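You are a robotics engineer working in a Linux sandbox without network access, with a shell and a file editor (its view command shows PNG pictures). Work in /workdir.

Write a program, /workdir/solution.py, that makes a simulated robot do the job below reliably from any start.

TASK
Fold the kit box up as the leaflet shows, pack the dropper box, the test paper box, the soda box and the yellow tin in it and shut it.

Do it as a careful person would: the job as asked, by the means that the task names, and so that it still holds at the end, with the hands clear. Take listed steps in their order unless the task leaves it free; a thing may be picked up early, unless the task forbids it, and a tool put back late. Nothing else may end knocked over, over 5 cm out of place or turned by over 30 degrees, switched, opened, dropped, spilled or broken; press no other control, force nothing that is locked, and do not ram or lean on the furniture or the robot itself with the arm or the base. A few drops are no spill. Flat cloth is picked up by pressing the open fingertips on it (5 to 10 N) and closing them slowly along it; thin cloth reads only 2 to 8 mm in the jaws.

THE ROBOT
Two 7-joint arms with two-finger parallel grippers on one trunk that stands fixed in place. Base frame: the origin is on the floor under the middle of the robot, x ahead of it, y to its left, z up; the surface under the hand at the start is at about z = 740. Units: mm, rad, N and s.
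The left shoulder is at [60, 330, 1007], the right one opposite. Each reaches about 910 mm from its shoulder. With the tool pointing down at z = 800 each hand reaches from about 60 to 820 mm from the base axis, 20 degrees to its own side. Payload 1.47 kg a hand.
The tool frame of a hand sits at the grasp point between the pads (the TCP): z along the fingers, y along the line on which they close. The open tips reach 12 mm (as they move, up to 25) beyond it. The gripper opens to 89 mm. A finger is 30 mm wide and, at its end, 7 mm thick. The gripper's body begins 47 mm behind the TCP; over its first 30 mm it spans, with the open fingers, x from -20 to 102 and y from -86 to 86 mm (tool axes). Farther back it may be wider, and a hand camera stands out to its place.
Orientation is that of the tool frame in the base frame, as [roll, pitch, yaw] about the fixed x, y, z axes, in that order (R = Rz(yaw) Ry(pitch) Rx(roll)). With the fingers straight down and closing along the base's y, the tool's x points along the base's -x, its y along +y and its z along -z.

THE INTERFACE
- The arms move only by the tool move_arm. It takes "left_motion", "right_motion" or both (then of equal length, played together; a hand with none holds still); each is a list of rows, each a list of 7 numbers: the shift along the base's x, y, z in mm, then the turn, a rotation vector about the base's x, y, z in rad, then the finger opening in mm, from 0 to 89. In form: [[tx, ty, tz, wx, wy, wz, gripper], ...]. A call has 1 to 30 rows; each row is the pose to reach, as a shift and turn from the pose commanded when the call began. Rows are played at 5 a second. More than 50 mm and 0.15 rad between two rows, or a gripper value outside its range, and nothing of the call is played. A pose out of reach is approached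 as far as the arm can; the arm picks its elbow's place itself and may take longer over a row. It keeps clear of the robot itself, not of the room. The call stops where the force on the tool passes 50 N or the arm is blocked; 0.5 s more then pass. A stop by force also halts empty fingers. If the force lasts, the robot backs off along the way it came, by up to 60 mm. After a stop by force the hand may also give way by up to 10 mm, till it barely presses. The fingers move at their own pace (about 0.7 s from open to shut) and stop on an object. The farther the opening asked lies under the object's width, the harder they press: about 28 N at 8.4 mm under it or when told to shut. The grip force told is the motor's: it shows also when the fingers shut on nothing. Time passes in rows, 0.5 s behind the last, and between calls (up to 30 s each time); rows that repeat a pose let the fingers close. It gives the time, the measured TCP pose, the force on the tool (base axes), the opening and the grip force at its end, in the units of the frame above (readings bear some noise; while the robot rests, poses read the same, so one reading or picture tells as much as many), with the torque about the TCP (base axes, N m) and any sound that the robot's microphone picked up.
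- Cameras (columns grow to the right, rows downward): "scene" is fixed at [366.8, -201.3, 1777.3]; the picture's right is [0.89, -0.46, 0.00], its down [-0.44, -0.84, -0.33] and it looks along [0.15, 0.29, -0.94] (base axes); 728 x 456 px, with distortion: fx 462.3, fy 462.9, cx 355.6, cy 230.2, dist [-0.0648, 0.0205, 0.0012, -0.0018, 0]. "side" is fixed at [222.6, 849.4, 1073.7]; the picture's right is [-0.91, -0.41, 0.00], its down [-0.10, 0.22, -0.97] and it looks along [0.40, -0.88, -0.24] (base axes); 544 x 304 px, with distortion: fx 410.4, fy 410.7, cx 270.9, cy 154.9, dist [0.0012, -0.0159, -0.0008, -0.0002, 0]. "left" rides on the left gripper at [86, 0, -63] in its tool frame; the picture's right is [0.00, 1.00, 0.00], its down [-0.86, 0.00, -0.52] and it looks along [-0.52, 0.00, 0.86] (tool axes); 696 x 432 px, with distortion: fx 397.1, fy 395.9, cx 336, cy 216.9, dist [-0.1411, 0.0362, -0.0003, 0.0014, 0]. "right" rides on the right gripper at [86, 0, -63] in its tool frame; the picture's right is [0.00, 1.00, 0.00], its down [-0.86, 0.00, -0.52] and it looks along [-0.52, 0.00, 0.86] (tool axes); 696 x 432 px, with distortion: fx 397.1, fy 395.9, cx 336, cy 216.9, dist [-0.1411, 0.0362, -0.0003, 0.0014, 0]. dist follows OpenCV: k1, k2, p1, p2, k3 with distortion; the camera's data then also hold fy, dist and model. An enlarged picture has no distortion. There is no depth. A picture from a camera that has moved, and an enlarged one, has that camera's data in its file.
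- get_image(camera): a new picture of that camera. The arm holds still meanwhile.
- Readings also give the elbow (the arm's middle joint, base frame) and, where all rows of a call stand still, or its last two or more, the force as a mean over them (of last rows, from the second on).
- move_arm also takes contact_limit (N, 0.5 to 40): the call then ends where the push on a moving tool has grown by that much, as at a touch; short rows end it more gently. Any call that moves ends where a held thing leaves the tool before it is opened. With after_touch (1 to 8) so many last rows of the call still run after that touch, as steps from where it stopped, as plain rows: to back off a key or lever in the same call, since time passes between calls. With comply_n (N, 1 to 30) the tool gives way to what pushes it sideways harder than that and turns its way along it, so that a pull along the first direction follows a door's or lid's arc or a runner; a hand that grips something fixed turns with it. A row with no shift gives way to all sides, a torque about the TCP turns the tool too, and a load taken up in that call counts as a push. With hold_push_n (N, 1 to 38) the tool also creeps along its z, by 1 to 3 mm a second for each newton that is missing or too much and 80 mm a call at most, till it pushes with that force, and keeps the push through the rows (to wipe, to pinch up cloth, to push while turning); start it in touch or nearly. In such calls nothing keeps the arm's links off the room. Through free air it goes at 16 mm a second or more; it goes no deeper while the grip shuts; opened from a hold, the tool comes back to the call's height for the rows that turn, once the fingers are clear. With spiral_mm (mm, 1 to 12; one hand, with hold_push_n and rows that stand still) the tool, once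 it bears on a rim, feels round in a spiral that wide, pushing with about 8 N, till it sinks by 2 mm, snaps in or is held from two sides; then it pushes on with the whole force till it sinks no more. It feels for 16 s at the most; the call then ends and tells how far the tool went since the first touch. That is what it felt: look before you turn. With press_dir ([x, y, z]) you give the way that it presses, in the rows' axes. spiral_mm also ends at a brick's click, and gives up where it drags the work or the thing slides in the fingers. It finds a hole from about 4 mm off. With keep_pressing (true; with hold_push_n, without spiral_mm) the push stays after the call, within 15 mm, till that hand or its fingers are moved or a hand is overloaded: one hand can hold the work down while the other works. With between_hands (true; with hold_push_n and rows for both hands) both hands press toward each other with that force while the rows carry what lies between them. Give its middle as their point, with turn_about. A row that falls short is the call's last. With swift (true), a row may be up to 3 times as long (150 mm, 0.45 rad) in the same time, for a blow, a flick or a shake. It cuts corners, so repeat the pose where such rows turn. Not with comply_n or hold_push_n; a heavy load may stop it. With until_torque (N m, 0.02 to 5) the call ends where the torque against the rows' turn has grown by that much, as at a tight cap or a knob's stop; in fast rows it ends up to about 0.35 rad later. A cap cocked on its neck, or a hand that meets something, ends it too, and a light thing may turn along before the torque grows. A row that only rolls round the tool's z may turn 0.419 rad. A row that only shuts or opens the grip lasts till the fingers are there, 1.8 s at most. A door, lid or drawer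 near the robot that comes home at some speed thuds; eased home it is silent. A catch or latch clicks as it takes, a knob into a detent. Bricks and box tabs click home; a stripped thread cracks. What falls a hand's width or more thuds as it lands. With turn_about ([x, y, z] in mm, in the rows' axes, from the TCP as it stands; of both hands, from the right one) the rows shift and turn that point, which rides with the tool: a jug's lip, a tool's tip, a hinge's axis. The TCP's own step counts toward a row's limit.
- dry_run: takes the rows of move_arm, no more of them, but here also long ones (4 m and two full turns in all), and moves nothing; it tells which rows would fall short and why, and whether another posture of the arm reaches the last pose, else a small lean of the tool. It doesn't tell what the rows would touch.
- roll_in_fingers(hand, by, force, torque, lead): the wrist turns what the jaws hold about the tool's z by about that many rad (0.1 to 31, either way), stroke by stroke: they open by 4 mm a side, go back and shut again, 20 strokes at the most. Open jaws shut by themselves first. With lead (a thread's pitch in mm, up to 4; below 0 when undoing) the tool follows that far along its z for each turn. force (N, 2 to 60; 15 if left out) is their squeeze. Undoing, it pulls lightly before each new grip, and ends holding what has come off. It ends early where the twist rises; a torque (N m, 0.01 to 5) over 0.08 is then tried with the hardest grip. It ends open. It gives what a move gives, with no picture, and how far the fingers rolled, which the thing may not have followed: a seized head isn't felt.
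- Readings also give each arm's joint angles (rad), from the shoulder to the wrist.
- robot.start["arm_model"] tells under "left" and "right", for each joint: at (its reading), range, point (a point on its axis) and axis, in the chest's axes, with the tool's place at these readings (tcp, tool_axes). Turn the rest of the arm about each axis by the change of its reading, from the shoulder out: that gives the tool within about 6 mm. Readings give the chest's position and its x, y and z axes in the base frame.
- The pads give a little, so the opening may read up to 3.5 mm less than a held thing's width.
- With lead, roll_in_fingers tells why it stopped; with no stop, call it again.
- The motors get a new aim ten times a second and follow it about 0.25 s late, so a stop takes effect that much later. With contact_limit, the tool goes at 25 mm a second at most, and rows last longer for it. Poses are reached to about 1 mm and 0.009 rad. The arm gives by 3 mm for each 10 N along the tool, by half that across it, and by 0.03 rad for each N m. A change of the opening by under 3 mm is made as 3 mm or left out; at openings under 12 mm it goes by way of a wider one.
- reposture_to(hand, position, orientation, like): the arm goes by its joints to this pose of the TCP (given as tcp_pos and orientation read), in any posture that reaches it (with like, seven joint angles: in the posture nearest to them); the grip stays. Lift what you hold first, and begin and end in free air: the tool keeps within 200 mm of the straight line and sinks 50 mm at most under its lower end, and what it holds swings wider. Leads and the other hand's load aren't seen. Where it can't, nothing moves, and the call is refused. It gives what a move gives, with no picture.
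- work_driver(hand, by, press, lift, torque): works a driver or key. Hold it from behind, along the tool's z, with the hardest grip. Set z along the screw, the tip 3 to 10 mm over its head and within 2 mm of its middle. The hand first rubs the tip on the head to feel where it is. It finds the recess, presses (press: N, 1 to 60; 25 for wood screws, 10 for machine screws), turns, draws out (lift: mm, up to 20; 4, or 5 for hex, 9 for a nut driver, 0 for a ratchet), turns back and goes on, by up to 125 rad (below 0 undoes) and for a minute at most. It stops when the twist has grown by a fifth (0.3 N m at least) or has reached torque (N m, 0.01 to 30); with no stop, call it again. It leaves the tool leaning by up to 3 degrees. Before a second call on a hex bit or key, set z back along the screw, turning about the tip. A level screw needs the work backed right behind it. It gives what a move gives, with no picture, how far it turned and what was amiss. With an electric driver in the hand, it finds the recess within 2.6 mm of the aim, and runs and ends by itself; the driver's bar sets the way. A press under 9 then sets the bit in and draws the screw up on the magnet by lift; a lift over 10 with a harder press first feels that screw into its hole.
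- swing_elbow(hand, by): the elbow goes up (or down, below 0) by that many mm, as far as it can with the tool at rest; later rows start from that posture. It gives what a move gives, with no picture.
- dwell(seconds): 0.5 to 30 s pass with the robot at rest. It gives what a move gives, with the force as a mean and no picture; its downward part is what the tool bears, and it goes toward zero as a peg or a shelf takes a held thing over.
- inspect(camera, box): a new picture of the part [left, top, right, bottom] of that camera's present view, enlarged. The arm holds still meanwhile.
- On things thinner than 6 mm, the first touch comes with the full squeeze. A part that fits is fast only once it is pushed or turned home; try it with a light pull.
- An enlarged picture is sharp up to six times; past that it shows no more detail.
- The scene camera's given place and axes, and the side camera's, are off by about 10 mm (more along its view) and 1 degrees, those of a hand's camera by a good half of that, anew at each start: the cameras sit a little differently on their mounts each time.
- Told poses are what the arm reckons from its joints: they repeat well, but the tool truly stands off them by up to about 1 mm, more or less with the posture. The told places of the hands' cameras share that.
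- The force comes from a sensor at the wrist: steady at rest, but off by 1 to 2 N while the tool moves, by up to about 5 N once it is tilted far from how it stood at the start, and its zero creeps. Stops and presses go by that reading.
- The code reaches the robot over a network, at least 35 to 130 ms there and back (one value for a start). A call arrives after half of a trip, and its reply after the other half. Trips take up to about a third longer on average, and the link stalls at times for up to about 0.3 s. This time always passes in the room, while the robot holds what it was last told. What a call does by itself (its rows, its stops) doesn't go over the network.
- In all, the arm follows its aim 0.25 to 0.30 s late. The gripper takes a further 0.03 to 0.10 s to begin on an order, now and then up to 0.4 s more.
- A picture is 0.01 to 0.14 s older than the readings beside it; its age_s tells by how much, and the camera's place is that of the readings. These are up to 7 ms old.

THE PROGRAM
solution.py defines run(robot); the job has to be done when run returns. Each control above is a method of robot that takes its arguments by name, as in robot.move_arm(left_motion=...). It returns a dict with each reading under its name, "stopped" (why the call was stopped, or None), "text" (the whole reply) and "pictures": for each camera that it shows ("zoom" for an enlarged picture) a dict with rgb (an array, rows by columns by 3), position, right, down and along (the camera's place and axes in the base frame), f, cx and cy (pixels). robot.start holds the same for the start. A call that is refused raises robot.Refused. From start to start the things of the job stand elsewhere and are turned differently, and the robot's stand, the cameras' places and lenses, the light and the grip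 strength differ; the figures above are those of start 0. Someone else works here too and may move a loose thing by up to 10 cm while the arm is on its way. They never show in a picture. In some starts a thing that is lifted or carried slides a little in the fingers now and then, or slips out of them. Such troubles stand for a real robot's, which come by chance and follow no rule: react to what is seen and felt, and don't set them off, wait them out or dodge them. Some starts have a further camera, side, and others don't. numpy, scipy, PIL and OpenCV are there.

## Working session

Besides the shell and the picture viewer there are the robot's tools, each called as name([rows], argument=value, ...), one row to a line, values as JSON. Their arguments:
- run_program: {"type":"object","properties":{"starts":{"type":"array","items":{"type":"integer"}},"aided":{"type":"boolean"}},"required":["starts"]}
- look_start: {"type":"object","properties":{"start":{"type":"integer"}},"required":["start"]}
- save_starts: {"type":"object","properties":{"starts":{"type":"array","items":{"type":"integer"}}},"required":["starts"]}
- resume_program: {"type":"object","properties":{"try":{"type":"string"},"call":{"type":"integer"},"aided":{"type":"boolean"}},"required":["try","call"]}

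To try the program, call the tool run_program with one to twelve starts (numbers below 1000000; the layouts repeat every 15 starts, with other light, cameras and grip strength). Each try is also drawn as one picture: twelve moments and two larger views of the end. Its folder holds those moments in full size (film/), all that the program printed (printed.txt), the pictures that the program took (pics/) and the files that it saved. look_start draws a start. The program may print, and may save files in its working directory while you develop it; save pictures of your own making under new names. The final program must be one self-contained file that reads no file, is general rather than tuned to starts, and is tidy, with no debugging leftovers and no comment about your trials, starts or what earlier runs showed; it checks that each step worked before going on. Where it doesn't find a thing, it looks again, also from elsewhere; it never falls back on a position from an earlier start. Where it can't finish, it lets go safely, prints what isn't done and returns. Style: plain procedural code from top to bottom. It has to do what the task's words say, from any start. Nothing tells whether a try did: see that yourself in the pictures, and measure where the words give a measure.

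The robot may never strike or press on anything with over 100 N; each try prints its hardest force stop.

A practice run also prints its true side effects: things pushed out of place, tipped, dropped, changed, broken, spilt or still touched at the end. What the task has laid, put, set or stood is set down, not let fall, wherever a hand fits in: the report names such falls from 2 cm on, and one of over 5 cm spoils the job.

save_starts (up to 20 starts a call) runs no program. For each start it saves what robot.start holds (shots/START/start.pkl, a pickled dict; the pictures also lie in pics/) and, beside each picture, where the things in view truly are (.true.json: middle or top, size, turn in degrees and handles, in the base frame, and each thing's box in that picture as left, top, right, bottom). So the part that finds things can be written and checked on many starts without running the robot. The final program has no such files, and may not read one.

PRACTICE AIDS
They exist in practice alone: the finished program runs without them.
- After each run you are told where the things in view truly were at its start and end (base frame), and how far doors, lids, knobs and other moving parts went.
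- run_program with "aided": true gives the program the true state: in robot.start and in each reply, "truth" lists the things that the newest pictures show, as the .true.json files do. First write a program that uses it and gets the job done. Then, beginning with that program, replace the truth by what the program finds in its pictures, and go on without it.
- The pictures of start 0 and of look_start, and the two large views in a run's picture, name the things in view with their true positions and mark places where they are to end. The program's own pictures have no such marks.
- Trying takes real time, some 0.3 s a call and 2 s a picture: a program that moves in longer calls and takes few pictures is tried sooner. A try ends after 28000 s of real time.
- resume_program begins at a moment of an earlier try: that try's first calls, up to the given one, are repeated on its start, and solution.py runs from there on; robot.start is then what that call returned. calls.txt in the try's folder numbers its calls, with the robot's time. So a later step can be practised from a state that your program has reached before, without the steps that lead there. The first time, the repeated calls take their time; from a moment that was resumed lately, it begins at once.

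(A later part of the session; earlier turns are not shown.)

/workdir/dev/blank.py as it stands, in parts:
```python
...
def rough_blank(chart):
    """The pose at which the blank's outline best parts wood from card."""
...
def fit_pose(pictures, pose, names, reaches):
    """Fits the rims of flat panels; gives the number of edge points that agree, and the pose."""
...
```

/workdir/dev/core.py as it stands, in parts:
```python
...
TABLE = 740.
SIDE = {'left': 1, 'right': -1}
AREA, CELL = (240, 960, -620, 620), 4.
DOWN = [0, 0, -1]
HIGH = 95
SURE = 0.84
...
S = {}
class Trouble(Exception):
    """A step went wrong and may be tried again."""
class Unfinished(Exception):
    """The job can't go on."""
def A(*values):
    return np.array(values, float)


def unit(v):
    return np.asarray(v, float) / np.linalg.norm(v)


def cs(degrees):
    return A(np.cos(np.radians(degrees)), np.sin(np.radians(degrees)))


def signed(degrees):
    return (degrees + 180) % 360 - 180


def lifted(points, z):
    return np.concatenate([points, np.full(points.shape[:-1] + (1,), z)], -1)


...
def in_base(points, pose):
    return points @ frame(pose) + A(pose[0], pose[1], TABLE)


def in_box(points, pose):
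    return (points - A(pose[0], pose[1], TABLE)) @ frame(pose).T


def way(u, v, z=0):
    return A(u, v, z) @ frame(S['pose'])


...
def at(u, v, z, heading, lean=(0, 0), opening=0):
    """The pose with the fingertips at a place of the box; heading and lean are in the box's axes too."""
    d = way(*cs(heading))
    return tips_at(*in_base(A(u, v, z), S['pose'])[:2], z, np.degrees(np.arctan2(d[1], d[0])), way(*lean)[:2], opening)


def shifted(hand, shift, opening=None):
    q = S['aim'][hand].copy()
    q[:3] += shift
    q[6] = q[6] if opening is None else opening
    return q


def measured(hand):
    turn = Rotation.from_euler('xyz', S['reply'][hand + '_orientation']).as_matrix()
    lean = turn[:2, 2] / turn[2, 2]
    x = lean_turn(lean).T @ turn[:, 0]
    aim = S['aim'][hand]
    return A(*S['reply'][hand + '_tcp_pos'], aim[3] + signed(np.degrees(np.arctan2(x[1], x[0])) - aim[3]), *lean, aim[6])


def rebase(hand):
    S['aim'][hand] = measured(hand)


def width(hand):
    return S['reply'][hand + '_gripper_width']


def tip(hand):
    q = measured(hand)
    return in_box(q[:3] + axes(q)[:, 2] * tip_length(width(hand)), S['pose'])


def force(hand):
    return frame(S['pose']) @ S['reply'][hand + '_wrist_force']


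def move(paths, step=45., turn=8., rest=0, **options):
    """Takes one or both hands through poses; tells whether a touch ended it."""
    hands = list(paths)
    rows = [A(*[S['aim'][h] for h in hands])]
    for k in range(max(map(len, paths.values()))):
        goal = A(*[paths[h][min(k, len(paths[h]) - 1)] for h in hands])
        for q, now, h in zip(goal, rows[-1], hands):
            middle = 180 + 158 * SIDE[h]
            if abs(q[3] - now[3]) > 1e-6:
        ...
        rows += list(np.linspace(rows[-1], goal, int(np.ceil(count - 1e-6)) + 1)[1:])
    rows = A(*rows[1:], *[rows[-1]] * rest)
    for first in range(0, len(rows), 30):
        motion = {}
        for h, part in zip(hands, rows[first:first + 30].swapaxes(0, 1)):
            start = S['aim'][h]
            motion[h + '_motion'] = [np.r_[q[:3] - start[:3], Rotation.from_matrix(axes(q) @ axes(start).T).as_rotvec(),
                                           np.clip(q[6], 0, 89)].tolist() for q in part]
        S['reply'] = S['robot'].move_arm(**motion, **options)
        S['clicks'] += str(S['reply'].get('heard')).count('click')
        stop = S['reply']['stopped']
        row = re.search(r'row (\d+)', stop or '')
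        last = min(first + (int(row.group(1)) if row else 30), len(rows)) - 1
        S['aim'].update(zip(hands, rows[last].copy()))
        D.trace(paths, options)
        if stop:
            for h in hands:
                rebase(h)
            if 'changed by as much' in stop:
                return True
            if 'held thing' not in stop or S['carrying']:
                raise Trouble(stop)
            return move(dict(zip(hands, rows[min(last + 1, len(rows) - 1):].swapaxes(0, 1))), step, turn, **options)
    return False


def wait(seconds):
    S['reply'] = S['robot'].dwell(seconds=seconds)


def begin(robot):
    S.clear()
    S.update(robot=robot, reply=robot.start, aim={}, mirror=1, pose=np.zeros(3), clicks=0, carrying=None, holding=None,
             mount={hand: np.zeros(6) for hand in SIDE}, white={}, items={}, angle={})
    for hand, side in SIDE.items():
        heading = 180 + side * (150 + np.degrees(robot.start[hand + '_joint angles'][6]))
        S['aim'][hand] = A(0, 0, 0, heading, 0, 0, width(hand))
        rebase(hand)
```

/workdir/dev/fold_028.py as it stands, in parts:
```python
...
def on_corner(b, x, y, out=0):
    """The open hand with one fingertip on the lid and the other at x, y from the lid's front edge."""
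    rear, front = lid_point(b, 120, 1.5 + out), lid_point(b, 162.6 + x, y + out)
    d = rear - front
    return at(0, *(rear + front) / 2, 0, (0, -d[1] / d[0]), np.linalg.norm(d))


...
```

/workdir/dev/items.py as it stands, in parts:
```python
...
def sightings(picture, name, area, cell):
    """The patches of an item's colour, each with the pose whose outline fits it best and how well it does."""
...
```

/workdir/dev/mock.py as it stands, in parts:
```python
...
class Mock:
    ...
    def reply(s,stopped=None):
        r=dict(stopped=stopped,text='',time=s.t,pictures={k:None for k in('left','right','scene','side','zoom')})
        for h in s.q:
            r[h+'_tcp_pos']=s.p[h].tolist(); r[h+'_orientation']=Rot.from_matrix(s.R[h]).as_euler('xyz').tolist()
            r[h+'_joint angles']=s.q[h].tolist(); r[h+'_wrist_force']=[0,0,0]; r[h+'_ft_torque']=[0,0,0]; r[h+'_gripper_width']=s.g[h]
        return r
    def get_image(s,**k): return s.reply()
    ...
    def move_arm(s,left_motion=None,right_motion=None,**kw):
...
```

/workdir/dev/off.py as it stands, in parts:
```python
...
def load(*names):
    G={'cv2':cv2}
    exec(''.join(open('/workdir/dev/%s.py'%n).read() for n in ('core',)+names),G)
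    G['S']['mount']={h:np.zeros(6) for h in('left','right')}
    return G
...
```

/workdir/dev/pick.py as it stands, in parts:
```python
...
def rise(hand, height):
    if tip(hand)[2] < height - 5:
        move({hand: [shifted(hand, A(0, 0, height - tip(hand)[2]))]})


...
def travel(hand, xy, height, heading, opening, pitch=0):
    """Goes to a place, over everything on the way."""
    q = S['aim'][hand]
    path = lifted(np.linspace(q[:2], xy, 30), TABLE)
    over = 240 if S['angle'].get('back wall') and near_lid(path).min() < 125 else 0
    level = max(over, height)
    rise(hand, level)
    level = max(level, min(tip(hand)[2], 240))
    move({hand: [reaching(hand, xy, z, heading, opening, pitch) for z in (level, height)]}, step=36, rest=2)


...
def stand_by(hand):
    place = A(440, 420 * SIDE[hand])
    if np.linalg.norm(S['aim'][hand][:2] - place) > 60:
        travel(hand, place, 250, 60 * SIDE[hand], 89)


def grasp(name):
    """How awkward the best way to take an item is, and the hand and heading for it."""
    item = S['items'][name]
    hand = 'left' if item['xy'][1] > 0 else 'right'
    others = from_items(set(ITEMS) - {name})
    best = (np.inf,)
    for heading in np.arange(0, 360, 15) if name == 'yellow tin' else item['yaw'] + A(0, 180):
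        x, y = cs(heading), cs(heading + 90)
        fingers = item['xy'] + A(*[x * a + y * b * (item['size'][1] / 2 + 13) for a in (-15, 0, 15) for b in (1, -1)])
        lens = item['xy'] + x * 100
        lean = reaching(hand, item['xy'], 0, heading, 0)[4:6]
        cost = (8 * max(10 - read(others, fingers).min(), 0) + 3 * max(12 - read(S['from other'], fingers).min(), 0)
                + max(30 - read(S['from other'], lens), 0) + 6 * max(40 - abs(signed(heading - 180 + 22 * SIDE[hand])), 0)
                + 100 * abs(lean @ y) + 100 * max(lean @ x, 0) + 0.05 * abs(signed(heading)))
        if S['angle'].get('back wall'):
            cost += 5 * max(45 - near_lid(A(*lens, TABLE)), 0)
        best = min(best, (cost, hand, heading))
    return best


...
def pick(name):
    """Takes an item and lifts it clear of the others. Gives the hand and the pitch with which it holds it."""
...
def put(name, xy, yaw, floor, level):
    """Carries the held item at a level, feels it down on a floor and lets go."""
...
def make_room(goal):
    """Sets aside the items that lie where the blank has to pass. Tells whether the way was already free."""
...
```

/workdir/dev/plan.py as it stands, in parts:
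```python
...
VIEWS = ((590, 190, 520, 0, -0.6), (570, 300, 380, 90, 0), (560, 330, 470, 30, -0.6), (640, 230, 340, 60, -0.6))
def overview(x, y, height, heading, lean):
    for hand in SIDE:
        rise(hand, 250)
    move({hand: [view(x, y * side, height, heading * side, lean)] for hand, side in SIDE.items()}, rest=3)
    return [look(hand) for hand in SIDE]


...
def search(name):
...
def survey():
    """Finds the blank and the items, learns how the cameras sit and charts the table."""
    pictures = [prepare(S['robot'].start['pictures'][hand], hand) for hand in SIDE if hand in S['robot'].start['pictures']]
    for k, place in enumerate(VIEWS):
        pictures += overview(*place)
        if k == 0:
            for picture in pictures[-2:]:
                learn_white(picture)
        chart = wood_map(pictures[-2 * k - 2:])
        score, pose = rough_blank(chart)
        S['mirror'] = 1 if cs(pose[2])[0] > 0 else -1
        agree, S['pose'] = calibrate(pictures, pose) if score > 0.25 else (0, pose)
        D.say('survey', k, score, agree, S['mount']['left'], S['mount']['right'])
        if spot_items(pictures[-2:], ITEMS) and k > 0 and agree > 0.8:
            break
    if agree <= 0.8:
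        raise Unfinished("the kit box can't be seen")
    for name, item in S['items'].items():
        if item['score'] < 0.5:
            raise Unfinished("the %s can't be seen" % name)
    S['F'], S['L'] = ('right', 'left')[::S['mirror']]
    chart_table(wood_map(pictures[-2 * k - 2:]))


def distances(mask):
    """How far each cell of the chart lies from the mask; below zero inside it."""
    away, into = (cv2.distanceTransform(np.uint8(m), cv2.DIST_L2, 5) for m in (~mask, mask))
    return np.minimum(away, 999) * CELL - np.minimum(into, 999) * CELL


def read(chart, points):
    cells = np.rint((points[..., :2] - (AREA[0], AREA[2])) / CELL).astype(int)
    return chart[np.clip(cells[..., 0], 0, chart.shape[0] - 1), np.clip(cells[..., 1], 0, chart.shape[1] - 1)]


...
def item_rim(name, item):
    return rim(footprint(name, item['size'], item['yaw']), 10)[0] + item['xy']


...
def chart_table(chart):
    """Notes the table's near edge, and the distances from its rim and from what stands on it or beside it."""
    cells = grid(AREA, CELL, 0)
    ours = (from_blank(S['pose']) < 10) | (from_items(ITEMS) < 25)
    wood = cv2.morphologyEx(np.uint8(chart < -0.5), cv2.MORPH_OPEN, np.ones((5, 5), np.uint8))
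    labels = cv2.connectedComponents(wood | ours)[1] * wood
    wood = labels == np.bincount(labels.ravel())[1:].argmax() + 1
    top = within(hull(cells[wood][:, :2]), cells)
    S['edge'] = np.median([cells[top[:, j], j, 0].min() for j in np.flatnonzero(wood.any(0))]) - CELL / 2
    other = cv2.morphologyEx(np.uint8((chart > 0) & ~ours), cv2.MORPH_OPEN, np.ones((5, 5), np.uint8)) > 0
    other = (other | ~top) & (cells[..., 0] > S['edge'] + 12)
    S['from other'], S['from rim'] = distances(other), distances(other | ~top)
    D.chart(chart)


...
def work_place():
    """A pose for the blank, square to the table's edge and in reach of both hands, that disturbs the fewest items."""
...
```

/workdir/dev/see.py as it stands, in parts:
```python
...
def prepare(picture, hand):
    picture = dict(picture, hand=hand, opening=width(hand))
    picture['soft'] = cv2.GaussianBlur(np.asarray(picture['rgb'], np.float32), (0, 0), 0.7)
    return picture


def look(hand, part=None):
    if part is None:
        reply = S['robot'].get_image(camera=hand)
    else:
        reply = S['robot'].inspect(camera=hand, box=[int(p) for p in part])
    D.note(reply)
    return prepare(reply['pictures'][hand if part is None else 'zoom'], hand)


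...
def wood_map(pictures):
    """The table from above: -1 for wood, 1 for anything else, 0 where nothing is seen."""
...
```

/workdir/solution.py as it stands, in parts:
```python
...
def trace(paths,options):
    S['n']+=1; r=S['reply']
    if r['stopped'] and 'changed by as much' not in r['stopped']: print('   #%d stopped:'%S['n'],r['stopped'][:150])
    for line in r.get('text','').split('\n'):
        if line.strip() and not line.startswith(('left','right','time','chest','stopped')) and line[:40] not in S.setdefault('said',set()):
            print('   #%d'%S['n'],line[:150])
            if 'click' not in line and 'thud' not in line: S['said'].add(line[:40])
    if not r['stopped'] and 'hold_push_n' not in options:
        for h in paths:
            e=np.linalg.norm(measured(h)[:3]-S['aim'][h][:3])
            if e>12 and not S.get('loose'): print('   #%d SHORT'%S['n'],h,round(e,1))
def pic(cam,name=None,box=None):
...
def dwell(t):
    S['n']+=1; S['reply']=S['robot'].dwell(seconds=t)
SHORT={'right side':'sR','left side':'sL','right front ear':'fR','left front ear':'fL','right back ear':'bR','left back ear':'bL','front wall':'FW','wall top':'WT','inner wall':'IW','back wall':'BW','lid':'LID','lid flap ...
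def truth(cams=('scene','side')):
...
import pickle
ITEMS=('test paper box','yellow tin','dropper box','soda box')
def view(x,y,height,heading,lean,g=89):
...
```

```bash
cd /workdir/dev
cat > fold.py <<'E'


# Folding

# Where a hand holds the box down: the hand, v, the height there, heading, lean, push.
HOLDS = {'floor rear': ('L', 35, 3, 90, 0.5, 27), 'floor front': ('F', -35, 3, -90, -0.5, 27),
         'lid': ('F', 175, 3, -90, -0.5, 27), 'front wall': ('F', -77, 49, 0, -0.7, 22)}
GAP, TILT = 52, 6


def feel_down(hand, depth, limit=2.5):
    return move({hand: [shifted(hand, A(0, 0, -depth))]}, step=1.5, contact_limit=limit)


def press(paths, push, **options):
    move(paths, hold_push_n=push, keep_pressing=True, press_dir=DOWN, **options)


def release():
    """Ends the hold, straight up."""
    if S['holding']:
        hand = S[HOLDS[S['holding']][0]]
        S['holding'] = None
        move({hand: [shifted(hand, A(0, 0, 40))]}, step=15, rest=2)
        rebase(hand)
        rise(hand, HIGH)


def hold(spot):
    if S['holding'] == spot:
        return
    release()
    role, v, z, heading, lean, push = HOLDS[spot]
    hand = S[role]
    check('L', 270) if role == 'F' else check('F', -150)
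    move({hand: [at(0, v, height, heading, (0, lean)) for height in (130, z + 15)]}, rest=1)
    if not feel_down(hand, 16) or abs(tip(hand)[2] - z - 6) > 5:
        raise Trouble('the %s is not where it should be' % spot)
    S['holding'] = spot
    press({hand: [S['aim'][hand]]}, push, rest=4)
    D.log('hold ' + spot, hand)


def brace(d, amount=4):
    """Shifts the holding hand until it pulls the card along d with so many newtons."""
    role, *_, push = HOLDS[S['holding']]
    error = force(S[role])[:2] + amount * d[:2]
    press({S[role]: [shifted(S[role], way(*np.clip(error / 1.3, -14, 14)))]}, push, step=2.5, rest=3)


def drag(goal):
    """Slides the flat blank under the fingertips of both hands. It lags behind them, so they go farther."""
    def spot(v, heading):
        u = next((u for u in range(0, 70, 10) if read(S['from rim'], in_base(A(u, v, 0), S['pose'])) > 30), 60)
        return A(u, v, 0), heading
    spots = {S['F']: spot(-40, -60), S['L']: spot(220, 60)}
    move({hand: [at(*p[:2], z, heading, (0, heading / 300)) for z in (150, 16)] for hand, (p, heading) in spots.items()}, rest=1)
    for hand in spots:
        if not feel_down(hand, 18):
            raise Trouble('the blank is not felt')
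    press({hand: [S['aim'][hand]] for hand in spots}, 7, rest=3)
    end = S['pose'] + 1.25 * (goal - S['pose'])
    press({hand: [shifted(hand, in_base(p, pose) - in_base(p, S['pose'])) for pose in np.linspace(S['pose'], end, 4)[1:]]
           for hand, (p, _) in spots.items()}, 7, step=8, rest=2)
    move({hand: [shifted(hand, A(0, 0, 60))] for hand in spots}, step=15, rest=2)
    for hand in spots:
        rebase(hand)


def arrange(goal):
    """Sets aside what lies in the blank's way and slides the blank to its goal."""
    take_stock()
    goal = A(*goal[:2], S['pose'][2] + signed(goal[2] - S['pose'][2]))
    D.say('arrange', S['pose'], goal)
    if make_room(goal):
        if (abs(goal - S['pose']) < (6, 8, 2)).all():
            return True
        drag(goal)


def finger(hinge, d, s, z, heading):
    """The open hand with the pad's edge of its outer finger s out from a hinge."""
    c, n = cs(TILT)
    return at(*(hinge + d * (s - GAP / 2 * c)), z + GAP / 2 * n, heading, d * n / c, GAP)


def finger_place(hand, hinge, d):
    return A((tip(hand)[:2] - hinge) @ d, tip(hand)[2]) + GAP / 2 * cs(-TILT)


def lift_edge(hand, hinge, d, length, heading, push):
    """Pushes the pad against a flat panel's edge and takes it up. Gives the hinge as felt."""
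    pose = lambda s, z: finger(hinge, d, s, z, heading)
    move({hand: [pose(length + 6, HIGH), pose(length + 6, 7)]}, rest=2)
    feel_down(hand, 10, 2)
    table = finger_place(hand, hinge, d)[1]
    if abs(table - 0.9) > 2:
        raise Trouble('the table is not felt beside the card')
    sink = 0.7 + 2.2 * max(d[0], 0)
    move({hand: [pose(length + 6, table - 0.7), pose(length + 1, table - 0.7), pose(length - 6, table - sink)]}, step=3, rest=1)
    for a in (0, 15, 30, 48):
        c, s = cs(a)
        inward = -way(*d * cs(max(a - 8, 0))[0], cs(max(a - 8, 0))[1])
        move({hand: [pose(length * c - 6, table + length * s - sink + 0.7 * (a > 0))]}, step=3, rest=1 if a else 3,
             hold_push_n=push, keep_pressing=True, press_dir=inward.tolist())
        if a == 0:
            felt = finger_place(hand, hinge, d)[0] - length
        D.lift(a, table, finger_place(hand, hinge, d), force(hand))
    move({hand: [shifted(hand, way(*d * 40))]}, step=10, rest=1)
    rebase(hand)
    return hinge + d * np.clip(felt, -3, 3)


def fold_over(hand, hinge, d, length, heading, start, end):
    """Gets a finger behind a raised panel and folds it on to an angle."""
    def behind(a, out=0, up=0):
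        c, s = cs(a)
        if a < 90:
            return finger(hinge, d, length * c + 1.5 * s - np.interp(a, (40, 80), (4, 0)) + out, max(length * s - 12, 3) + up, heading)
        return finger(hinge, d, (length - 10) * c + 1.5 * s, 1.5 + (length - 10) * s - 1.5 * c, heading)
    first = max(start - 25, 18)
    move({hand: [behind(first, 14, 27 if first == 18 else 60), behind(first, 14)]}, step=15, rest=1)
    move({hand: [behind(a) for a in np.linspace(first, end, 14)]}, step=6, rest=1)
    rebase(hand)
    move({hand: [behind(end)]}, step=3, rest=2)
    D.log('over', hand)


def fold_panel(name, end, seconds, enough):
    """Folds a side, a wing or the flap so far past upright that it springs back to about upright."""
    _, hinge, d, outline = PANELS[name]
    length = ((outline - hinge[:2]) @ d[:2]).max()
    role, spot, v = ('F', 'floor rear', -35) if name[0] == 'side' else ('L', 'lid', 245)
    hand, hinge, d = S[role], A(hinge[0], v) if d[0] else hinge[:2], d[:2]
    heading = np.sign(v) * 90 * abs(d[0])
    hold(spot)
    check(role, -150 if role == 'F' else 290, name)
    if S['angle'][name] >= enough:
        return True
    brace(d)
    if S['angle'][name] < 12:
        hinge = lift_edge(hand, hinge, d, length, heading, 11)
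    fold_over(hand, hinge, d, length, heading, S['angle'][name], end)
    wait(seconds)
    path = (-4, length - 10), (10, length - 10), (28, length + 12), (28, HIGH)
    move({hand: [finger(hinge, d, s, z, heading) for s, z in path]}, step=14, rest=1)
    rebase(hand)
    S['angle'][name] = 80


def fold_ear(name):
    role, spot, end = ('F', 'floor rear', -1) if name[0] == 'front ear' else ('L', 'floor front', 1)
    hand = S[role]

    def pose(a, z=10, out=0):
        c, s = cs(a)
        u, v = 81.5 - 32 * s + 1.5 * c + np.clip(30 * c, -7, 7) + out, 98 + 32 * c + 1.5 * s
        return at(name[1] * u, end * v, z, 90 * end, (0, 0.2 * end))
    hold(spot)
    check(role, 150 * end, name)
    if S['angle'][name] >= 70:
        return True
    move({hand: [pose(0, HIGH, 36), pose(0, 22, 36), pose(0, 10, 28)]})
    move({hand: [pose(a) for a in np.linspace(0, 152, 12)]}, step=8, rest=2)
    wait(6)
    move({hand: [pose(a) for a in np.linspace(152, 60, 5)] + [pose(60, HIGH)]}, step=20)
    S['angle'][name] = 85


def raise_front():
    """Stands the inner wall up, pinches it and draws the front wall up by it."""
    hand, hinge, d = S['F'], A(0, -138.3), A(0, -1)
    hold('floor rear')
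    check('F', -170, 'front wall', 'wall top')
    if S['angle']['front wall'] >= 25:
        return True
    brace(d, 2)
    start = S['angle']['wall top']
    if start < 12:
        hinge = lift_edge(hand, hinge, d, 48.2, 0, 8)
    fold_over(hand, hinge, d, 48.2, 0, start, 90)
    pose = lambda v, z, opening: at(0, hinge[1] + v, z, 0, opening=opening)
    move({hand: [pose(20, 30, 44), pose(10, 22, 24), pose(0, 20, 6), pose(0, 20, 0)]}, step=4, rest=2)
    D.log('pinch', hand)
    if 1.5 < width(hand) < 6:
        move({hand: [pose(51.7 * (1 - c), 20 + 50 * s, 0) for c, s in cs(np.linspace(0, 88, 9)).T]}, step=6, rest=2)
        S['angle'].update({'front wall': 41, 'wall top': 36})
    move({hand: [shifted(hand, 0, 70)]}, rest=2)
    move({hand: [shifted(hand, A(0, 0, 60))]}, rest=2)
    rebase(hand)


def lock_front():
    """Rolls the inner wall over the ears, pinches it to the front wall and presses its tabs into the slots."""
    hand = S['F']

    def inner(v, z, opening=52, tilt=10):
        c, s = cs(tilt)
        return at(0, v - opening / 2 * c, z - opening / 2 * s, 0, (0, -s / c), opening)
    check('F', -170, 'front wall')
    if S['angle']['front wall'] >= 80:
        if S['clicks'] < 2:
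            hold('front wall')
            wait(2)
            release()
        return S['clicks'] >= 2
    hold('floor rear')
    S['clicks'] = 0
    move({hand: [inner(-170, 130), inner(-165, 64)]})
    move({hand: [inner(*p) for p in ((-125, 68), (-95, 80), (-72, 77), (-61, 64), (-56, 52))]}, step=7, rest=1)
    move({hand: [inner(-55, 50, 34)]}, step=2, rest=2)
    move({hand: [inner(-55, 38, 34, 6), inner(-54, 26, 35, 0), inner(-57, 16, 36, -8)]}, step=4, turn=3, rest=1)
    D.log('down', hand)
    for p in ((-64.5, 12.5, 28.5, -8), (-71, 13, 20, -5), (-76, 13, 13, -2)):
        move({hand: [inner(*p)]}, step=2, rest=2)
        D.log('closing', hand)
    move({hand: [at(0, -83, 13, 0)]}, rest=4)
    move({hand: [at(0, -83, 9, 0)]}, step=2, rest=2)
    D.log('seat', hand)
    move({hand: [at(0, -83, 20, 0, opening=60)]}, rest=3)
    S['angle'].update({'front wall': 90, 'wall top': 90, 'inner wall': 90})
    S['angle'].update({(name, s): 90 for name in ('side', 'front ear') for s in (1, -1)})


def raise_back():
    """Pinches the flap and lifts the lid by it until the back wall stands."""
    hand = S['L']

    def pose(a, opening, out=0):
        c, s = cs(a)
        n, t = cs(np.interp(a, (50, 100), (0, 22)))
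        return at(0, 86.5 + 211 * c - (20 + out) * t, 1.5 + 211 * s + (20 + out) * n, 0, (-0.5 * t, -t / n), opening)
    hold('front wall')
    check('L', 290, 'back wall')
    start = S['angle']['back wall']
    if start >= 26:
        return True
    move({hand: [pose(start, 60, 70), pose(start, 60), pose(start, 0)]}, step=25, rest=3)
    D.log('flap', hand)
    if 1.5 < width(hand) < 6:
        move({hand: [pose(a, 0) for a in np.linspace(start, 100, 16)]}, step=20, rest=5)
        D.log('up', hand)
        D.show('up')
        wait(6)
        move({hand: [pose(a, 0) for a in np.linspace(100, 40, 10)]}, step=20, rest=1)
        start = S['angle']['back wall'] = 40
    move({hand: [pose(start, 80), pose(start, 80), pose(start, 80, 70)]}, step=15, rest=1)
E
cat > shut.py <<'E'


# Packing and shutting

SLOTS = {'dropper box': (-25, 35), 'yellow tin': (44.5, 35), 'test paper box': (-33, -22), 'soda box': (35, -22)}


def packed(name):
    """Whether an item, as last seen, lies flat on the box's floor and clear of the wings and the flap."""
    item = S['items'][name]
    u, v, _ = in_box(lifted(item_rim(name, item), TABLE), S['pose']).T
    return item['size'][2] < 25 and abs(u).max() < 73 and -66 < v.min() and v.max() < 82


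def pack(name):
    if packed(name):
        return True
    pick(name)
    u = way(1, 0)
    put(name, in_base(A(*SLOTS[name], 0), S['pose'])[:2], np.degrees(np.arctan2(u[1], u[0])), 3, 110)


def against(v, z):
    """The shut hand, leaning toward the lid's end, with the front corner of its tip at a place."""
    return at(0, *(A(v, z) + 15 * unit((1, -0.7))), 90, (0, 0.7))


def behind_lid(a, r=185):
    c, s = cs(a)
    return against(86.5 + r * c + 1.5 * s, 1.5 + r * s - 1.5 * c)


def lid_point(b, along, out):
    c, s = cs(b)
    return A(86.5 - along * s + out * c, 49.8 + along * c + out * s)


def on_lid(b, r, out=0):
    return at(0, *lid_point(b, r, 1.5 + out + 15 * abs(cs(b - 55)[1])), 90, (0, 0.7))


def on_corner(b, x, y, out=0):
    """The open hand with one fingertip on the lid and the other at x, y from the lid's front edge."""
    rear, front = lid_point(b, 120, 1.5 + out), lid_point(b, 162.6 + x, y + out)
    d = rear - front
    return at(0, *(rear + front) / 2, 0, (0, -d[1] / d[0]), np.linalg.norm(d))


def shut():
    """One hand swings the lid over and backs the box; the other tucks the flap in and presses the lid home."""
    front, rear = S['F'], S['L']
    release()
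    check('F', -150, 'back wall', 'lid')
    if S['angle']['back wall'] + S['angle']['lid'] >= 174:
        return True
    hold('front wall')
    start = max(S['angle']['back wall'] - 14, 22)
    move({rear: [at(0, 330, 250, 90, (0, 0.7)), behind_lid(start, 250)]})
    move({rear: [behind_lid(a) for a in np.linspace(start, 88, 8)]
          + [on_lid(b, r) for b, r in ((0, 122), (12, 106), (24, 90), (36, 76), (46, 70))]}, step=14, rest=1)
    D.show('46')
    S['holding'] = None
    move({front: [shifted(front, A(0, 0, 24))]}, step=8, rest=2)
    rebase(front)
    move({front: [at(0, v, z, 0, (0, -0.7)) for v, z in ((-150, 70), (-170, 150))]}, step=25)
    move({rear: [on_lid(b, 70) for b in (52, 58, 63, 68)]}, step=6, rest=1)
    D.show('68')
    move({front: [on_corner(68, 26, -16, out) + np.r_[way(0, v), np.zeros(4)] for out, v in ((40, -40), (22, -8), (8, 0))]}, step=25)
    move({front: [on_corner(70, 26, -16)]}, step=4, rest=1)
    move({rear: [on_lid(68, 55, 18), against(104, 80), against(104, 36)]}, step=20)
    move({rear: [against(88.5, 36)]}, step=4, rest=1)
    D.show('backed')
    move({front: [on_corner(70, *p) for p in ((12, -20), (3, -22), (-7, -21))]}, step=2, rest=2)
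    D.show('tucked')
    move({front: [on_corner(b, -7, -21) for b in (73, 76, 80)]}, step=4, rest=1)
    move({front: [on_corner(80, 10, -17), on_corner(80, 28, -12)]}, step=3, rest=2)
    D.show('open')
    move({front: [on_corner(b, 28, -12) for b in (84, 88, 92)]}, step=4, rest=2)
    D.log('home', front, rear)
    wait(10)
    move({front: [on_corner(92, 28, -12, 90)]}, step=10, rest=1)
    move({rear: [against(130, 50), against(170, 150)]}, step=10)
    S['angle'].update({'back wall': 88, 'lid': 91, 'flap': 88})
    wait(10)


def let_go():
    """Ends whatever the hands were doing and lifts them clear."""
    release()
    for hand in SIDE:
        rebase(hand)
        move({hand: [shifted(hand, 0, max(S['aim'][hand][6], min(width(hand) + 14, 89)))]}, rest=3)
        S['carrying'] = None
        rise(hand, 130)


def persist(what, step, *details, rounds=5):
    """Repeats a step, which looks before it acts, until it sees that it is done."""
    if D.skip(what, details): return
    for _ in range(rounds):
        try:
            if step(*details):
                return
        except Trouble as trouble:
            print('%s: %s' % (what, trouble))
            let_go()
    raise Unfinished(what + ' did not work')


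def run(robot):
    begin(robot)
    D.start()
    try:
        survey()
        persist('bringing the blank into reach', arrange, work_place(), rounds=14)
        for s in (1, -1):
            persist('folding a side', fold_panel, ('side', s), 141, 8, 70)
        for name in ('back ear', 'front ear'):
            for s in (-1, 1):
                persist('folding a ' + name, fold_ear, (name, s))
        persist('raising the front wall', raise_front)
        persist('locking the front wall', lock_front, rounds=7)
        for s in (1, -1):
            persist('folding a wing', fold_panel, ('wing', s), 155, 6, 84)
        persist('folding the flap', fold_panel, 'flap', 163, 6, 60)
        persist('raising the back wall', raise_back)
        release()
        for name in SLOTS:
            persist('packing the ' + name, pack, name)
        persist('shutting the lid', shut, rounds=4)
        print('The kit box is folded, packed and shut.')
    except Unfinished as reason:
        print('Not done: %s.' % reason)
        let_go()
    for hand in SIDE:
        stand_by(hand)
    D.end()
E
cat > sight.py <<'E'


def check(role, v, *names):
    """Looks at the box from one end and notes its pose and the angles of the named panels."""
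    hand = S[role]
    height = 130 + 130 * (role == 'L' and S['angle']['back wall'] > 10)
    rise(hand, height - 35)
    move({hand: [at(0, v, height, np.sign(v) * 90)]}, rest=3)
    picture = look(hand)
    D.seen(picture, role, names)
E
python3 - <<'E'
import re
p='/workdir/dev/plan.py'; s=open(p).read()
s=s.replace('''def distances(mask):''','''def take_stock():
    """Looks again where the flat blank and the items lie."""
    for place in VIEWS:
        pictures = overview(*place)
        for name in ITEMS:
            seen = [item for picture in pictures for item in sightings(picture, name, AREA, 1.2) if item['score'] >= SURE]
            S['items'][name] = max(seen, key=lambda item: item['score'], default=S['items'][name])
        count, pose = fit_pose(pictures, rough_blank(wood_map(pictures))[1], PANELS, (14, 9, 5, 3))
        D.say('stock', count, pose, D.truth())
        if count > 200:
            S['pose'] = pose
            return
    raise Unfinished("the kit box can't be seen")


def distances(mask):''')
s=s.replace("    pictures = [prepare(S['robot'].start","    if D.skip('survey', ()): return\n    pictures = [prepare(S['robot'].start")
open(p,'w').write(s)
p='/workdir/dev/core.py'; s=open(p).read()
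s=s.replace("items={}, angle={})","items={}, angle=dict.fromkeys(PANELS, 0))")
s=s.replace("""    S['reply'] = S['robot'].dwell(seconds=seconds)
""","""    S['reply'] = S['robot'].dwell(seconds=seconds)
    S['clicks'] += str(S['reply'].get('heard')).count('click')
""")
open(p,'w').write(s)
p='/workdir/dev/pick.py'; s=open(p).read()
s=s.replace("S['angle'].get('back wall')","S['angle']['back wall'] > 10")
open(p,'w').write(s)
p='/workdir/dev/see.py'; s=open(p).read()
s=s.replace("    D.note(reply)\n","")
open(p,'w').write(s)
E
cat > dbg2.py <<'E'


# ---------------- development aids ----------------
import pickle, zlib, base64
np.set_printoptions(precision=1, suppress=True, linewidth=200)
SHORT={'right side':'sR','left side':'sL','right front ear':'fR','left front ear':'fL','right back ear':'bR','left back ear':'bL','front wall':'FW','wall top':'WT','inner wall':'IW','back wall':'BW','lid':'LID','lid flap':'FL','right lid wing':'wR','left lid wing':'wL'}
def true_name(n):
    if isinstance(n,str): return 'kit box '+{'flap':'lid flap'}.get(n,n)
    return 'kit box %s %s'%('right' if n[1]*S['mirror']>0 else 'left',{'wing':'lid wing'}.get(n[0],n[0]))
def brief(n): return n[:7] if isinstance(n,str) else n[0][:7]+'-+'[n[1]>0]
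class Proxy:
    def __init__(s,r): s.r=r; s.start=r.start; s.Refused=r.Refused
    def __getattr__(s,k):
        def f(**kw):
            r=getattr(s.r,k)(**kw); D.n+=1; D.note(r); return r
        return f
class D:
    n=0; T={}; when={}; data=[]; said=set(); stepno=0; lifts=[]; last={}
    def note(r):
        for t in (r.get('truth') or []): D.T[t['name']]=t; D.when[t['name']]=D.n
        if r.get('heard'): print('   #%d heard'%D.n,r['heard'])
    def start():
        S['robot']=Proxy(S['robot']); D.note(S['robot'].start); D.aided=bool(S['robot'].start.get('truth'))
        if OPT.get('state'):
            st=pickle.loads(zlib.decompress(base64.b64decode(OPT['state']))); D.until=st.pop('stepno'); D.n=st.pop('n'); D.T=st.pop('T'); S.update(st)
            S['reply']=dict(S['reply'],**{k:v for k,v in S['robot'].start.items() if k!='pictures'})
        else: D.until=0
    def skip(what,details):
        D.stepno+=1
        if D.stepno<D.until: return True
        if D.stepno>OPT.get('stop',99): raise Unfinished('stopped for practice')
        st={k:v for k,v in S.items() if k not in('robot','reply')}; st['reply']={k:v for k,v in S['reply'].items() if k!='pictures'}
        pickle.dump(dict(st,stepno=D.stepno,n=D.n,T=D.T),open('state_%d.pkl'%D.stepno,'wb'))
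        if OPT.get('v',1)>0: print('== %d #%d t=%.0f'%(D.stepno,D.n,S['reply']['time']),what,*[d for d in details[:1]])
        D.what=what
    def say(*a):
        if OPT.get('v',1)>0: print('  ',*[round(x,2) if isinstance(x,float) else np.array(x) if isinstance(x,tuple) else x for x in a])
    def trace(paths,options):
        r=S['reply']
        if r['stopped'] and 'changed by as much' not in r['stopped']: print('   #%d stopped:'%D.n,r['stopped'][:110])
        if not r['stopped'] and 'hold_push_n' not in options:
            for h in paths:
                e=np.linalg.norm(measured(h)[:3]-S['aim'][h][:3])
                if e>12 and not(r[h+'_wrist_force'] is None) and OPT.get('v',1)>1: print('   #%d SHORT'%D.n,h,round(e,1))
    def chart(chart):
        cv2.imwrite('chart.png',np.uint8(np.dstack([chart*100+128,np.clip(S['from other']*3,0,255),np.clip(S['from rim']*3,0,255)])[::-1,::-1]))
    def item(name,item,hand,heading):
        t=D.T.get(name); e=''
        if t and 'xy' in item: e='err %s %.0f'%(item['xy']-t['centre'][:2],signed(2*(item['yaw']-t['yaw']))/2)
        D.say('see',name,hand,round(heading),item['score'],item.get('xy'),e)
    def fresh():
        if not D.aided: return
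        for c in ('scene','side'):
            if c in S['robot'].start['pictures'] or c=='scene' or OPT.get('side'):
                try: S['robot'].get_image(camera=c)
                except Exception: pass
    def angles(age=3): return {n:D.T[true_name(n)]['now'] for n in PANELS if n!='floor' and true_name(n) in D.T and D.when.get(true_name(n),-99)>=D.n-age}
    def truth():
        T={k:t for k,t in D.T.items() if D.when.get(k,-99)>=D.n-3}
        if 'kit box' not in T: return None
        a=lambda n: abs(T.get('kit box '+n,{}).get('now',9))
        loc={'right side':(81.5,0),'left side':(-81.5,0),'front wall':(0,-86.6),'back wall':(0,86.5)}
        if a('back wall')<3:
            loc['lid']=(0,134.8)
            if a('lid')<3: loc.update({'lid flap':(0,297.4),'left lid wing':(-77,216.2),'right lid wing':(77,216.2)})
        if a('front wall')<3: loc['wall top']=(0,-134.8)
        P=[(0,0)]; Q=[T['kit box']['centre'][:2]]
        for n,p in loc.items():
            if 'kit box '+n in T: P.append(p); Q.append(T['kit box '+n]['pivot'][:2])
        P=np.array(P)@[1,1j]; Q=np.array(Q)@[1,1j]
        z=np.sum((Q-Q.mean())*np.conj(P-P.mean()))+4000*np.exp(1j*np.radians(T['kit box']['yaw'])); z/=abs(z); o=Q.mean()-z*P.mean()
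        return A(o.real,o.imag,S['pose'][2]+signed(np.degrees(np.angle(z))-S['pose'][2]))
    def changes():
        a=D.angles(); out=' '.join('%s=%d'%(brief(n),v) for n,v in a.items() if abs(v-D.last.get(n,0))>2); D.last.update({n:v for n,v in a.items() if abs(v-D.last.get(n,0))>2}); return out
    def seen(picture,role,names,before=None):
        D.fresh(); pose=D.truth(); a=D.angles()
        D.data.append(dict(n=D.n,what=D.what,picture={k:v for k,v in picture.items() if k!='soft'},role=role,names=names,true=pose,angles=a,pose=S['pose'].copy(),guess=dict(S['angle']),before=before,mount=S['mount'],white=S['white'],mirror=S['mirror'],holding=S['holding']))
        if D.aided and OPT.get('cheat'):
            if pose is not None: S['pose']=pose
            S['angle'].update(a); D.say('#%d'%D.n,role,S['pose'],D.changes())
        else: D.say('#%d'%D.n,role,S['pose'],*['%s=%.0f'%(brief(n),S['angle'][n]) for n in names],*(['| err',S['pose']-pose,D.changes()] if pose is not None else []))
    def show(tag):
        if D.aided and OPT.get('v',1)>0: D.fresh(); D.say('#%d'%D.n,tag,D.truth(),D.changes())
    def log(tag,*hs):
        D.say(tag,*['%s%s F%s w%.1f'%(h[0],tip(h),force(h),width(h)) for h in hs])
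    def lift(a,table,place,f):
        D.lifts.append('%s'%place)
        if a==48: D.say('lift %.1f'%table,*D.lifts,f); D.lifts=[]
    def end():
        D.show('end'); pickle.dump(D.data,open('looks.pkl','wb'))
E
cat > build.py <<'E'
"""build.py [final] [cheat] [v=N] [stop=N] [resume=RUN:STEP]"""
import sys,re,glob,pickle,zlib,base64
parts='core see blank items plan pick sight fold shut'.split()
src=''.join(open('/workdir/dev/%s.py'%n).read() for n in parts)
opt={}
for a in sys.argv[1:]:
    k,_,v=a.partition('='); opt[k]=int(v) if v.lstrip('-').isdigit() else v or True
if opt.get('final'):
    src=''.join(l for l in src.splitlines(True) if not re.match(r'\s*(if )?D\.',l))
    assert not re.search(r'\bD\.',src)
else:
    if 'resume' in opt:
        run,step=opt['resume'].split(':'); f=glob.glob('/workdir/runs/%s*/state_%s.pkl'%(run,step))[0]; raw=open(f,'rb').read()
        print(f,'call',pickle.loads(raw)['n']); opt['state']=base64.b64encode(zlib.compress(raw)).decode()
    src+=open('/workdir/dev/dbg2.py').read()+'OPT=%r\n'%opt
compile(src,'solution.py','exec'); open('/workdir/solution.py','w').write(src); print(len(src.splitlines()),'lines')
E
python3 build.py cheat; grep -n "heard" ../runs/026_start5/solution.py | head -3; python3 - <<'E'
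import pickle
d=pickle.load(open('/workdir/shots/5/start.pkl','rb')); print(list(d))
E
```

```text
1243 lines
['stopped', 'text', 'time', 'left_tcp_pos', 'left_orientation', 'left_wrist_force', 'left_ft_torque', 'left_gripper_width', 'left_gripper_force', 'left_joint angles', 'left_elbow', 'right_tcp_pos', 'right_orientation', 'right_wrist_force', 'right_ft_torque', 'right_gripper_width', 'right_gripper_force', 'right_joint angles', 'right_elbow', 'chest position', 'chest axes', 'pictures', 'arm_model']
```

```bash
cd /workdir/dev; python3 - <<'E'
p='core.py'; s=open(p).read()
s=s.replace("""        S['reply'] = S['robot'].move_arm(**motion, **options)
        S['clicks'] += str(S['reply'].get('heard')).count('click')
""","""        note(S['robot'].move_arm(**motion, **options))
""")
s=s.replace("""    S['reply'] = S['robot'].dwell(seconds=seconds)
    S['clicks'] += str(S['reply'].get('heard')).count('click')
""","""    note(S['robot'].dwell(seconds=seconds))
""")
s=s.replace('''def move(paths,''','''def note(reply):
    S['reply'] = reply
    S['clicks'] += ' '.join(re.findall('heard:.*', reply['text'])).count('click')


def move(paths,''')
open(p,'w').write(s)
p='dbg2.py'; s=open(p).read()
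s=s.replace("""        if r.get('heard'): print('   #%d heard'%D.n,r['heard'])""","""        for l in re.findall('heard:.*',r.get('text') or ''): print('   #%d'%D.n,l[:80])""")
s=s.replace("D.aided=bool(S['robot'].start.get('truth'))","D.aided='truth' in S['robot'].start or bool(OPT.get('aided'))")
s=s.replace("""            S['reply']=dict(S['reply'],**{k:v for k,v in S['robot'].start.items() if k!='pictures'})
        else: D.until=0""","""        else: D.until=0; S['cams']=[c for c in ('scene','side') if c in S['robot'].start['pictures']]""")
s=s.replace("""        for c in ('scene','side'):
            if c in S['robot'].start['pictures'] or c=='scene' or OPT.get('side'):
                try: S['robot'].get_image(camera=c)
                except Exception: pass""","""        for c in S['cams']: S['robot'].get_image(camera=c)""")
open(p,'w').write(s)
p='build.py'; s=open(p).read()
s=s.replace("        print(f,'call'","        src=src.replace('    begin(robot)\\n','    S.update(robot=robot)\\n')\n        print(f,'call'")
open(p,'w').write(s)
E
python3 build.py cheat; python3 -m pyflakes ../solution.py 2>/dev/null | head
```

```text
1242 lines
```

run_program(starts=[5], aided=true)

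```text
start 5: the program ran to its end; ended at 2489 s after 1868 calls; force stops 1, the hardest at 70 N; side effects: none; picture: runs/032_start5/film.png
truly, at the start (base frame, mm): kit box middle [631.0, 114.0, 741.0], turned -177.0 degrees; dropper box middle [666.0, -342.0, 750.0], turned -174.0 degrees; kit box inside top [631.0, 112.0, 743.0], turned -177.0 degrees; test paper box middle [488.0, 331.0, 749.0], turned -132.0 degrees; soda box middle [462.0, -425.0, 750.0], turned -86.0 degrees; yellow tin middle [768.0, 315.0, 749.0], turned -132.0 degrees; kit box right front ear middle [520.0, 221.0, 741.0], turned to -0.0 degrees (shut 90.0, open 0.0); kit box right side middle [525.0, 109.0, 741.0], turned to 0.0 degrees (shut 90.0, open 0.0); kit box right lid wing middle [545.0, -110.0, 741.0], turned to 0.0 degrees (shut 90.0, open 0.0); kit box front wall middle [625.0, 224.0, 741.0], turned to -0.0 degrees (shut 90.0, open 0.0); kit box right back ear middle [530.0, -1.0, 741.0], turned to 0.0 degrees (shut 90.0, open 0.0); kit box wall top middle [624.0, 252.0, 741.0], turned to -0.0 degrees (shut 90.0, open 0.0); kit box inner wall middle [623.0, 279.0, 741.0], turned to 0.0 degrees (shut 90.0, open 0.0); kit box lid flap middle [646.0, -203.0, 741.0], turned to 0.0 degrees (shut 90.0, open 0.0); kit box lid middle [641.0, -102.0, 741.0], turned to 0.0 degrees (shut 90.0, open 0.0); kit box back wall middle [636.0, 3.0, 741.0], turned to -0.0 degrees (shut 90.0, open 0.0)
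truly, at the end (base frame, mm): kit box middle [565.0, 67.0, 741.0], turned 178.0 degrees; dropper box middle [542.0, 30.0, 753.0], turned 177.0 degrees; kit box inside top [565.0, 65.0, 743.0], turned 178.0 degrees; test paper box middle [488.0, 331.0, 749.0], turned -132.0 degrees; soda box middle [462.0, -425.0, 750.0], turned -86.0 degrees; yellow tin middle [613.0, 25.0, 752.0], turned -135.0 degrees; clothes peg middle [495.0, 506.0, 745.0], turned -70.0 degrees; kit box lid flap middle [556.0, -187.0, 890.0], turned to 50.1 degrees (shut 90.0, open 0.0); silica gel tin middle [495.0, -561.0, 746.0], turned -90.0 degrees; peg pot middle [610.0, 491.0, 760.0], turned -90.0 degrees; small crucible middle [510.0, -641.0, 754.0], turned -90.0 degrees; crucible shelf middle [610.0, -561.0, 754.0], turned -20.0 degrees; kit box right lid wing middle [481.0, -110.0, 838.0], turned to 88.2 degrees (shut 90.0, open 0.0); kit box wall top middle [568.0, 150.0, 789.0], turned to 91.9 degrees (shut 90.0, open 0.0); kit box lid middle [558.0, -122.0, 821.0], turned to -0.7 degrees (shut 90.0, open 0.0); kit box front wall middle [568.0, 154.0, 766.0], turned to 89.4 degrees (shut 90.0, open 0.0)
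truly, parts that move: kit box right front ear turns from 90 (shut) to 0 (open) degrees: -0 at the start, -0.2 to 147.1 on the way, 89.6 at the end; kit box right side turns from 90 (shut) to 0 (open) degrees: 0 at the start, 0 to 130.9 on the way, 89.4 at the end; kit box right lid wing turns from 90 (shut) to 0 (open) degrees: 0 at the start, 0 to 149.6 on the way, 88.2 at the end; kit box front wall turns from 90 (shut) to 0 (open) degrees: -0 at the start, -0 to 91.7 on the way, 89.4 at the end; kit box right back ear turns from 90 (shut) to 0 (open) degrees: 0 at the start, -0.2 to 146.9 on the way, 86.4 at the end; kit box wall top turns from 90 (shut) to 0 (open) degrees: -0 at the start, -0 to 92.7 on the way, 91.9 at the end; kit box inner wall turns from 90 (shut) to 0 (open) degrees: 0 at the start, -6.6 to 109.2 on the way, 87.2 at the end; kit box lid flap turns from 90 (shut) to 0 (open) degrees: 0 at the start, 0 to 159.9 on the way, 50.1 at the end
] 0
   grip dropper box 29.5 6.0 [0. 0.]
   put dropper box True [-24.6  34.5   7.9] 6.0 29.5
   see dropper box right -2 0.97 [535.3  35.3] err [-2.7  1.3] 0
== 16 #320 t=574 packing the yellow tin yellow tin
   see yellow tin left 0 0.87 [769.2 316.6] err [1.2 1.6] -48
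   grip yellow tin 45.5 5.0 [0. 0.]
   #332 stopped: stopped in row 5 (left hand): the force on the tool passed its limit at 70 N (the readings are from after the 
packing the yellow tin: stopped in row 5 (left hand): the force on the tool passed its limit at 70 N (the readings are from after the stop); the commanded pose is now the measured one
   see yellow tin left 0 0.49 [645.6 486.7] err [ 33.6 460.7] -45
   see yellow tin left 0 0.37 [644.2 491.5] err [ 32.2 465.5] -45
   see yellow tin left 0 0 None 
   see yellow tin left 0 0.77 [609.6  27.4] err [-2.4  1.4] -45
   see yellow tin left 0 0 None 
   see yellow tin left 0 0.78 [609.7  27.1] err [-3.3  2.1] -45
   see yellow tin left 0 0 None 
   see yellow tin left 0 0.79 [609.9  27.3] err [-3.1  2.3] -45
packing the yellow tin: the yellow tin can't be taken
   see yellow tin left 0 0 None 
   see yellow tin left 0 0.83 [609.3  26.9] err [-3.7  1.9] -45
   see yellow tin left 0 0 None 
   see yellow tin left 0 0.83 [609.4  26.8] err [-3.6  1.8] -45
   see yellow tin left 0 0 None 
   see yellow tin left 0 0.82 [609.4  26.9] err [-3.6  1.9] -45
   see yellow tin left 0 0 None 
   see yellow tin left 0 0.82 [609.2  26.9] err [-3.8  1.9] -45
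packing the yellow tin: the yellow tin can't be taken
   see yellow tin left 0 0 None 
   see yellow tin left 0 0.83 [609.7  26.7] err [-3.3  1.7] -45
   see yellow tin left 0 0 None 
   see yellow tin left 0 0.82 [609.8  26.7] err [-3.2  1.7] -45
   see yellow tin left 0 0 None 
   see yellow tin left 0 0.82 [610.  27.] err [-3.  2.] -45
   see yellow tin left 0 0 None 
   see yellow tin left 0 0.83 [609.6  26.8] err [-3.4  1.8] -45
packing the yellow tin: the yellow tin can't be taken
   see yellow tin left 0 0 None 
   see yellow tin left 0 0.81 [609.4  27.1] err [-3.6  2.1] -45
   see yellow tin left 0 0 None 
   see yellow tin left 0 0.82 [609.3  26.9] err [-3.7  1.9] -45
   see yellow tin left 0 0 None 
   see yellow tin left 0 0.82 [609.4  27.1] err [-3.6  2.1] -45
   see yellow tin left 0 0 None 
   see yellow tin left 0 0.84 [609.3  26.9] err [-3.7  1.9] -45
packing the yellow tin: the yellow tin can't be taken
Not done: packing the yellow tin did not work.
   #1868 end [564.9  66.9 178. ]
```

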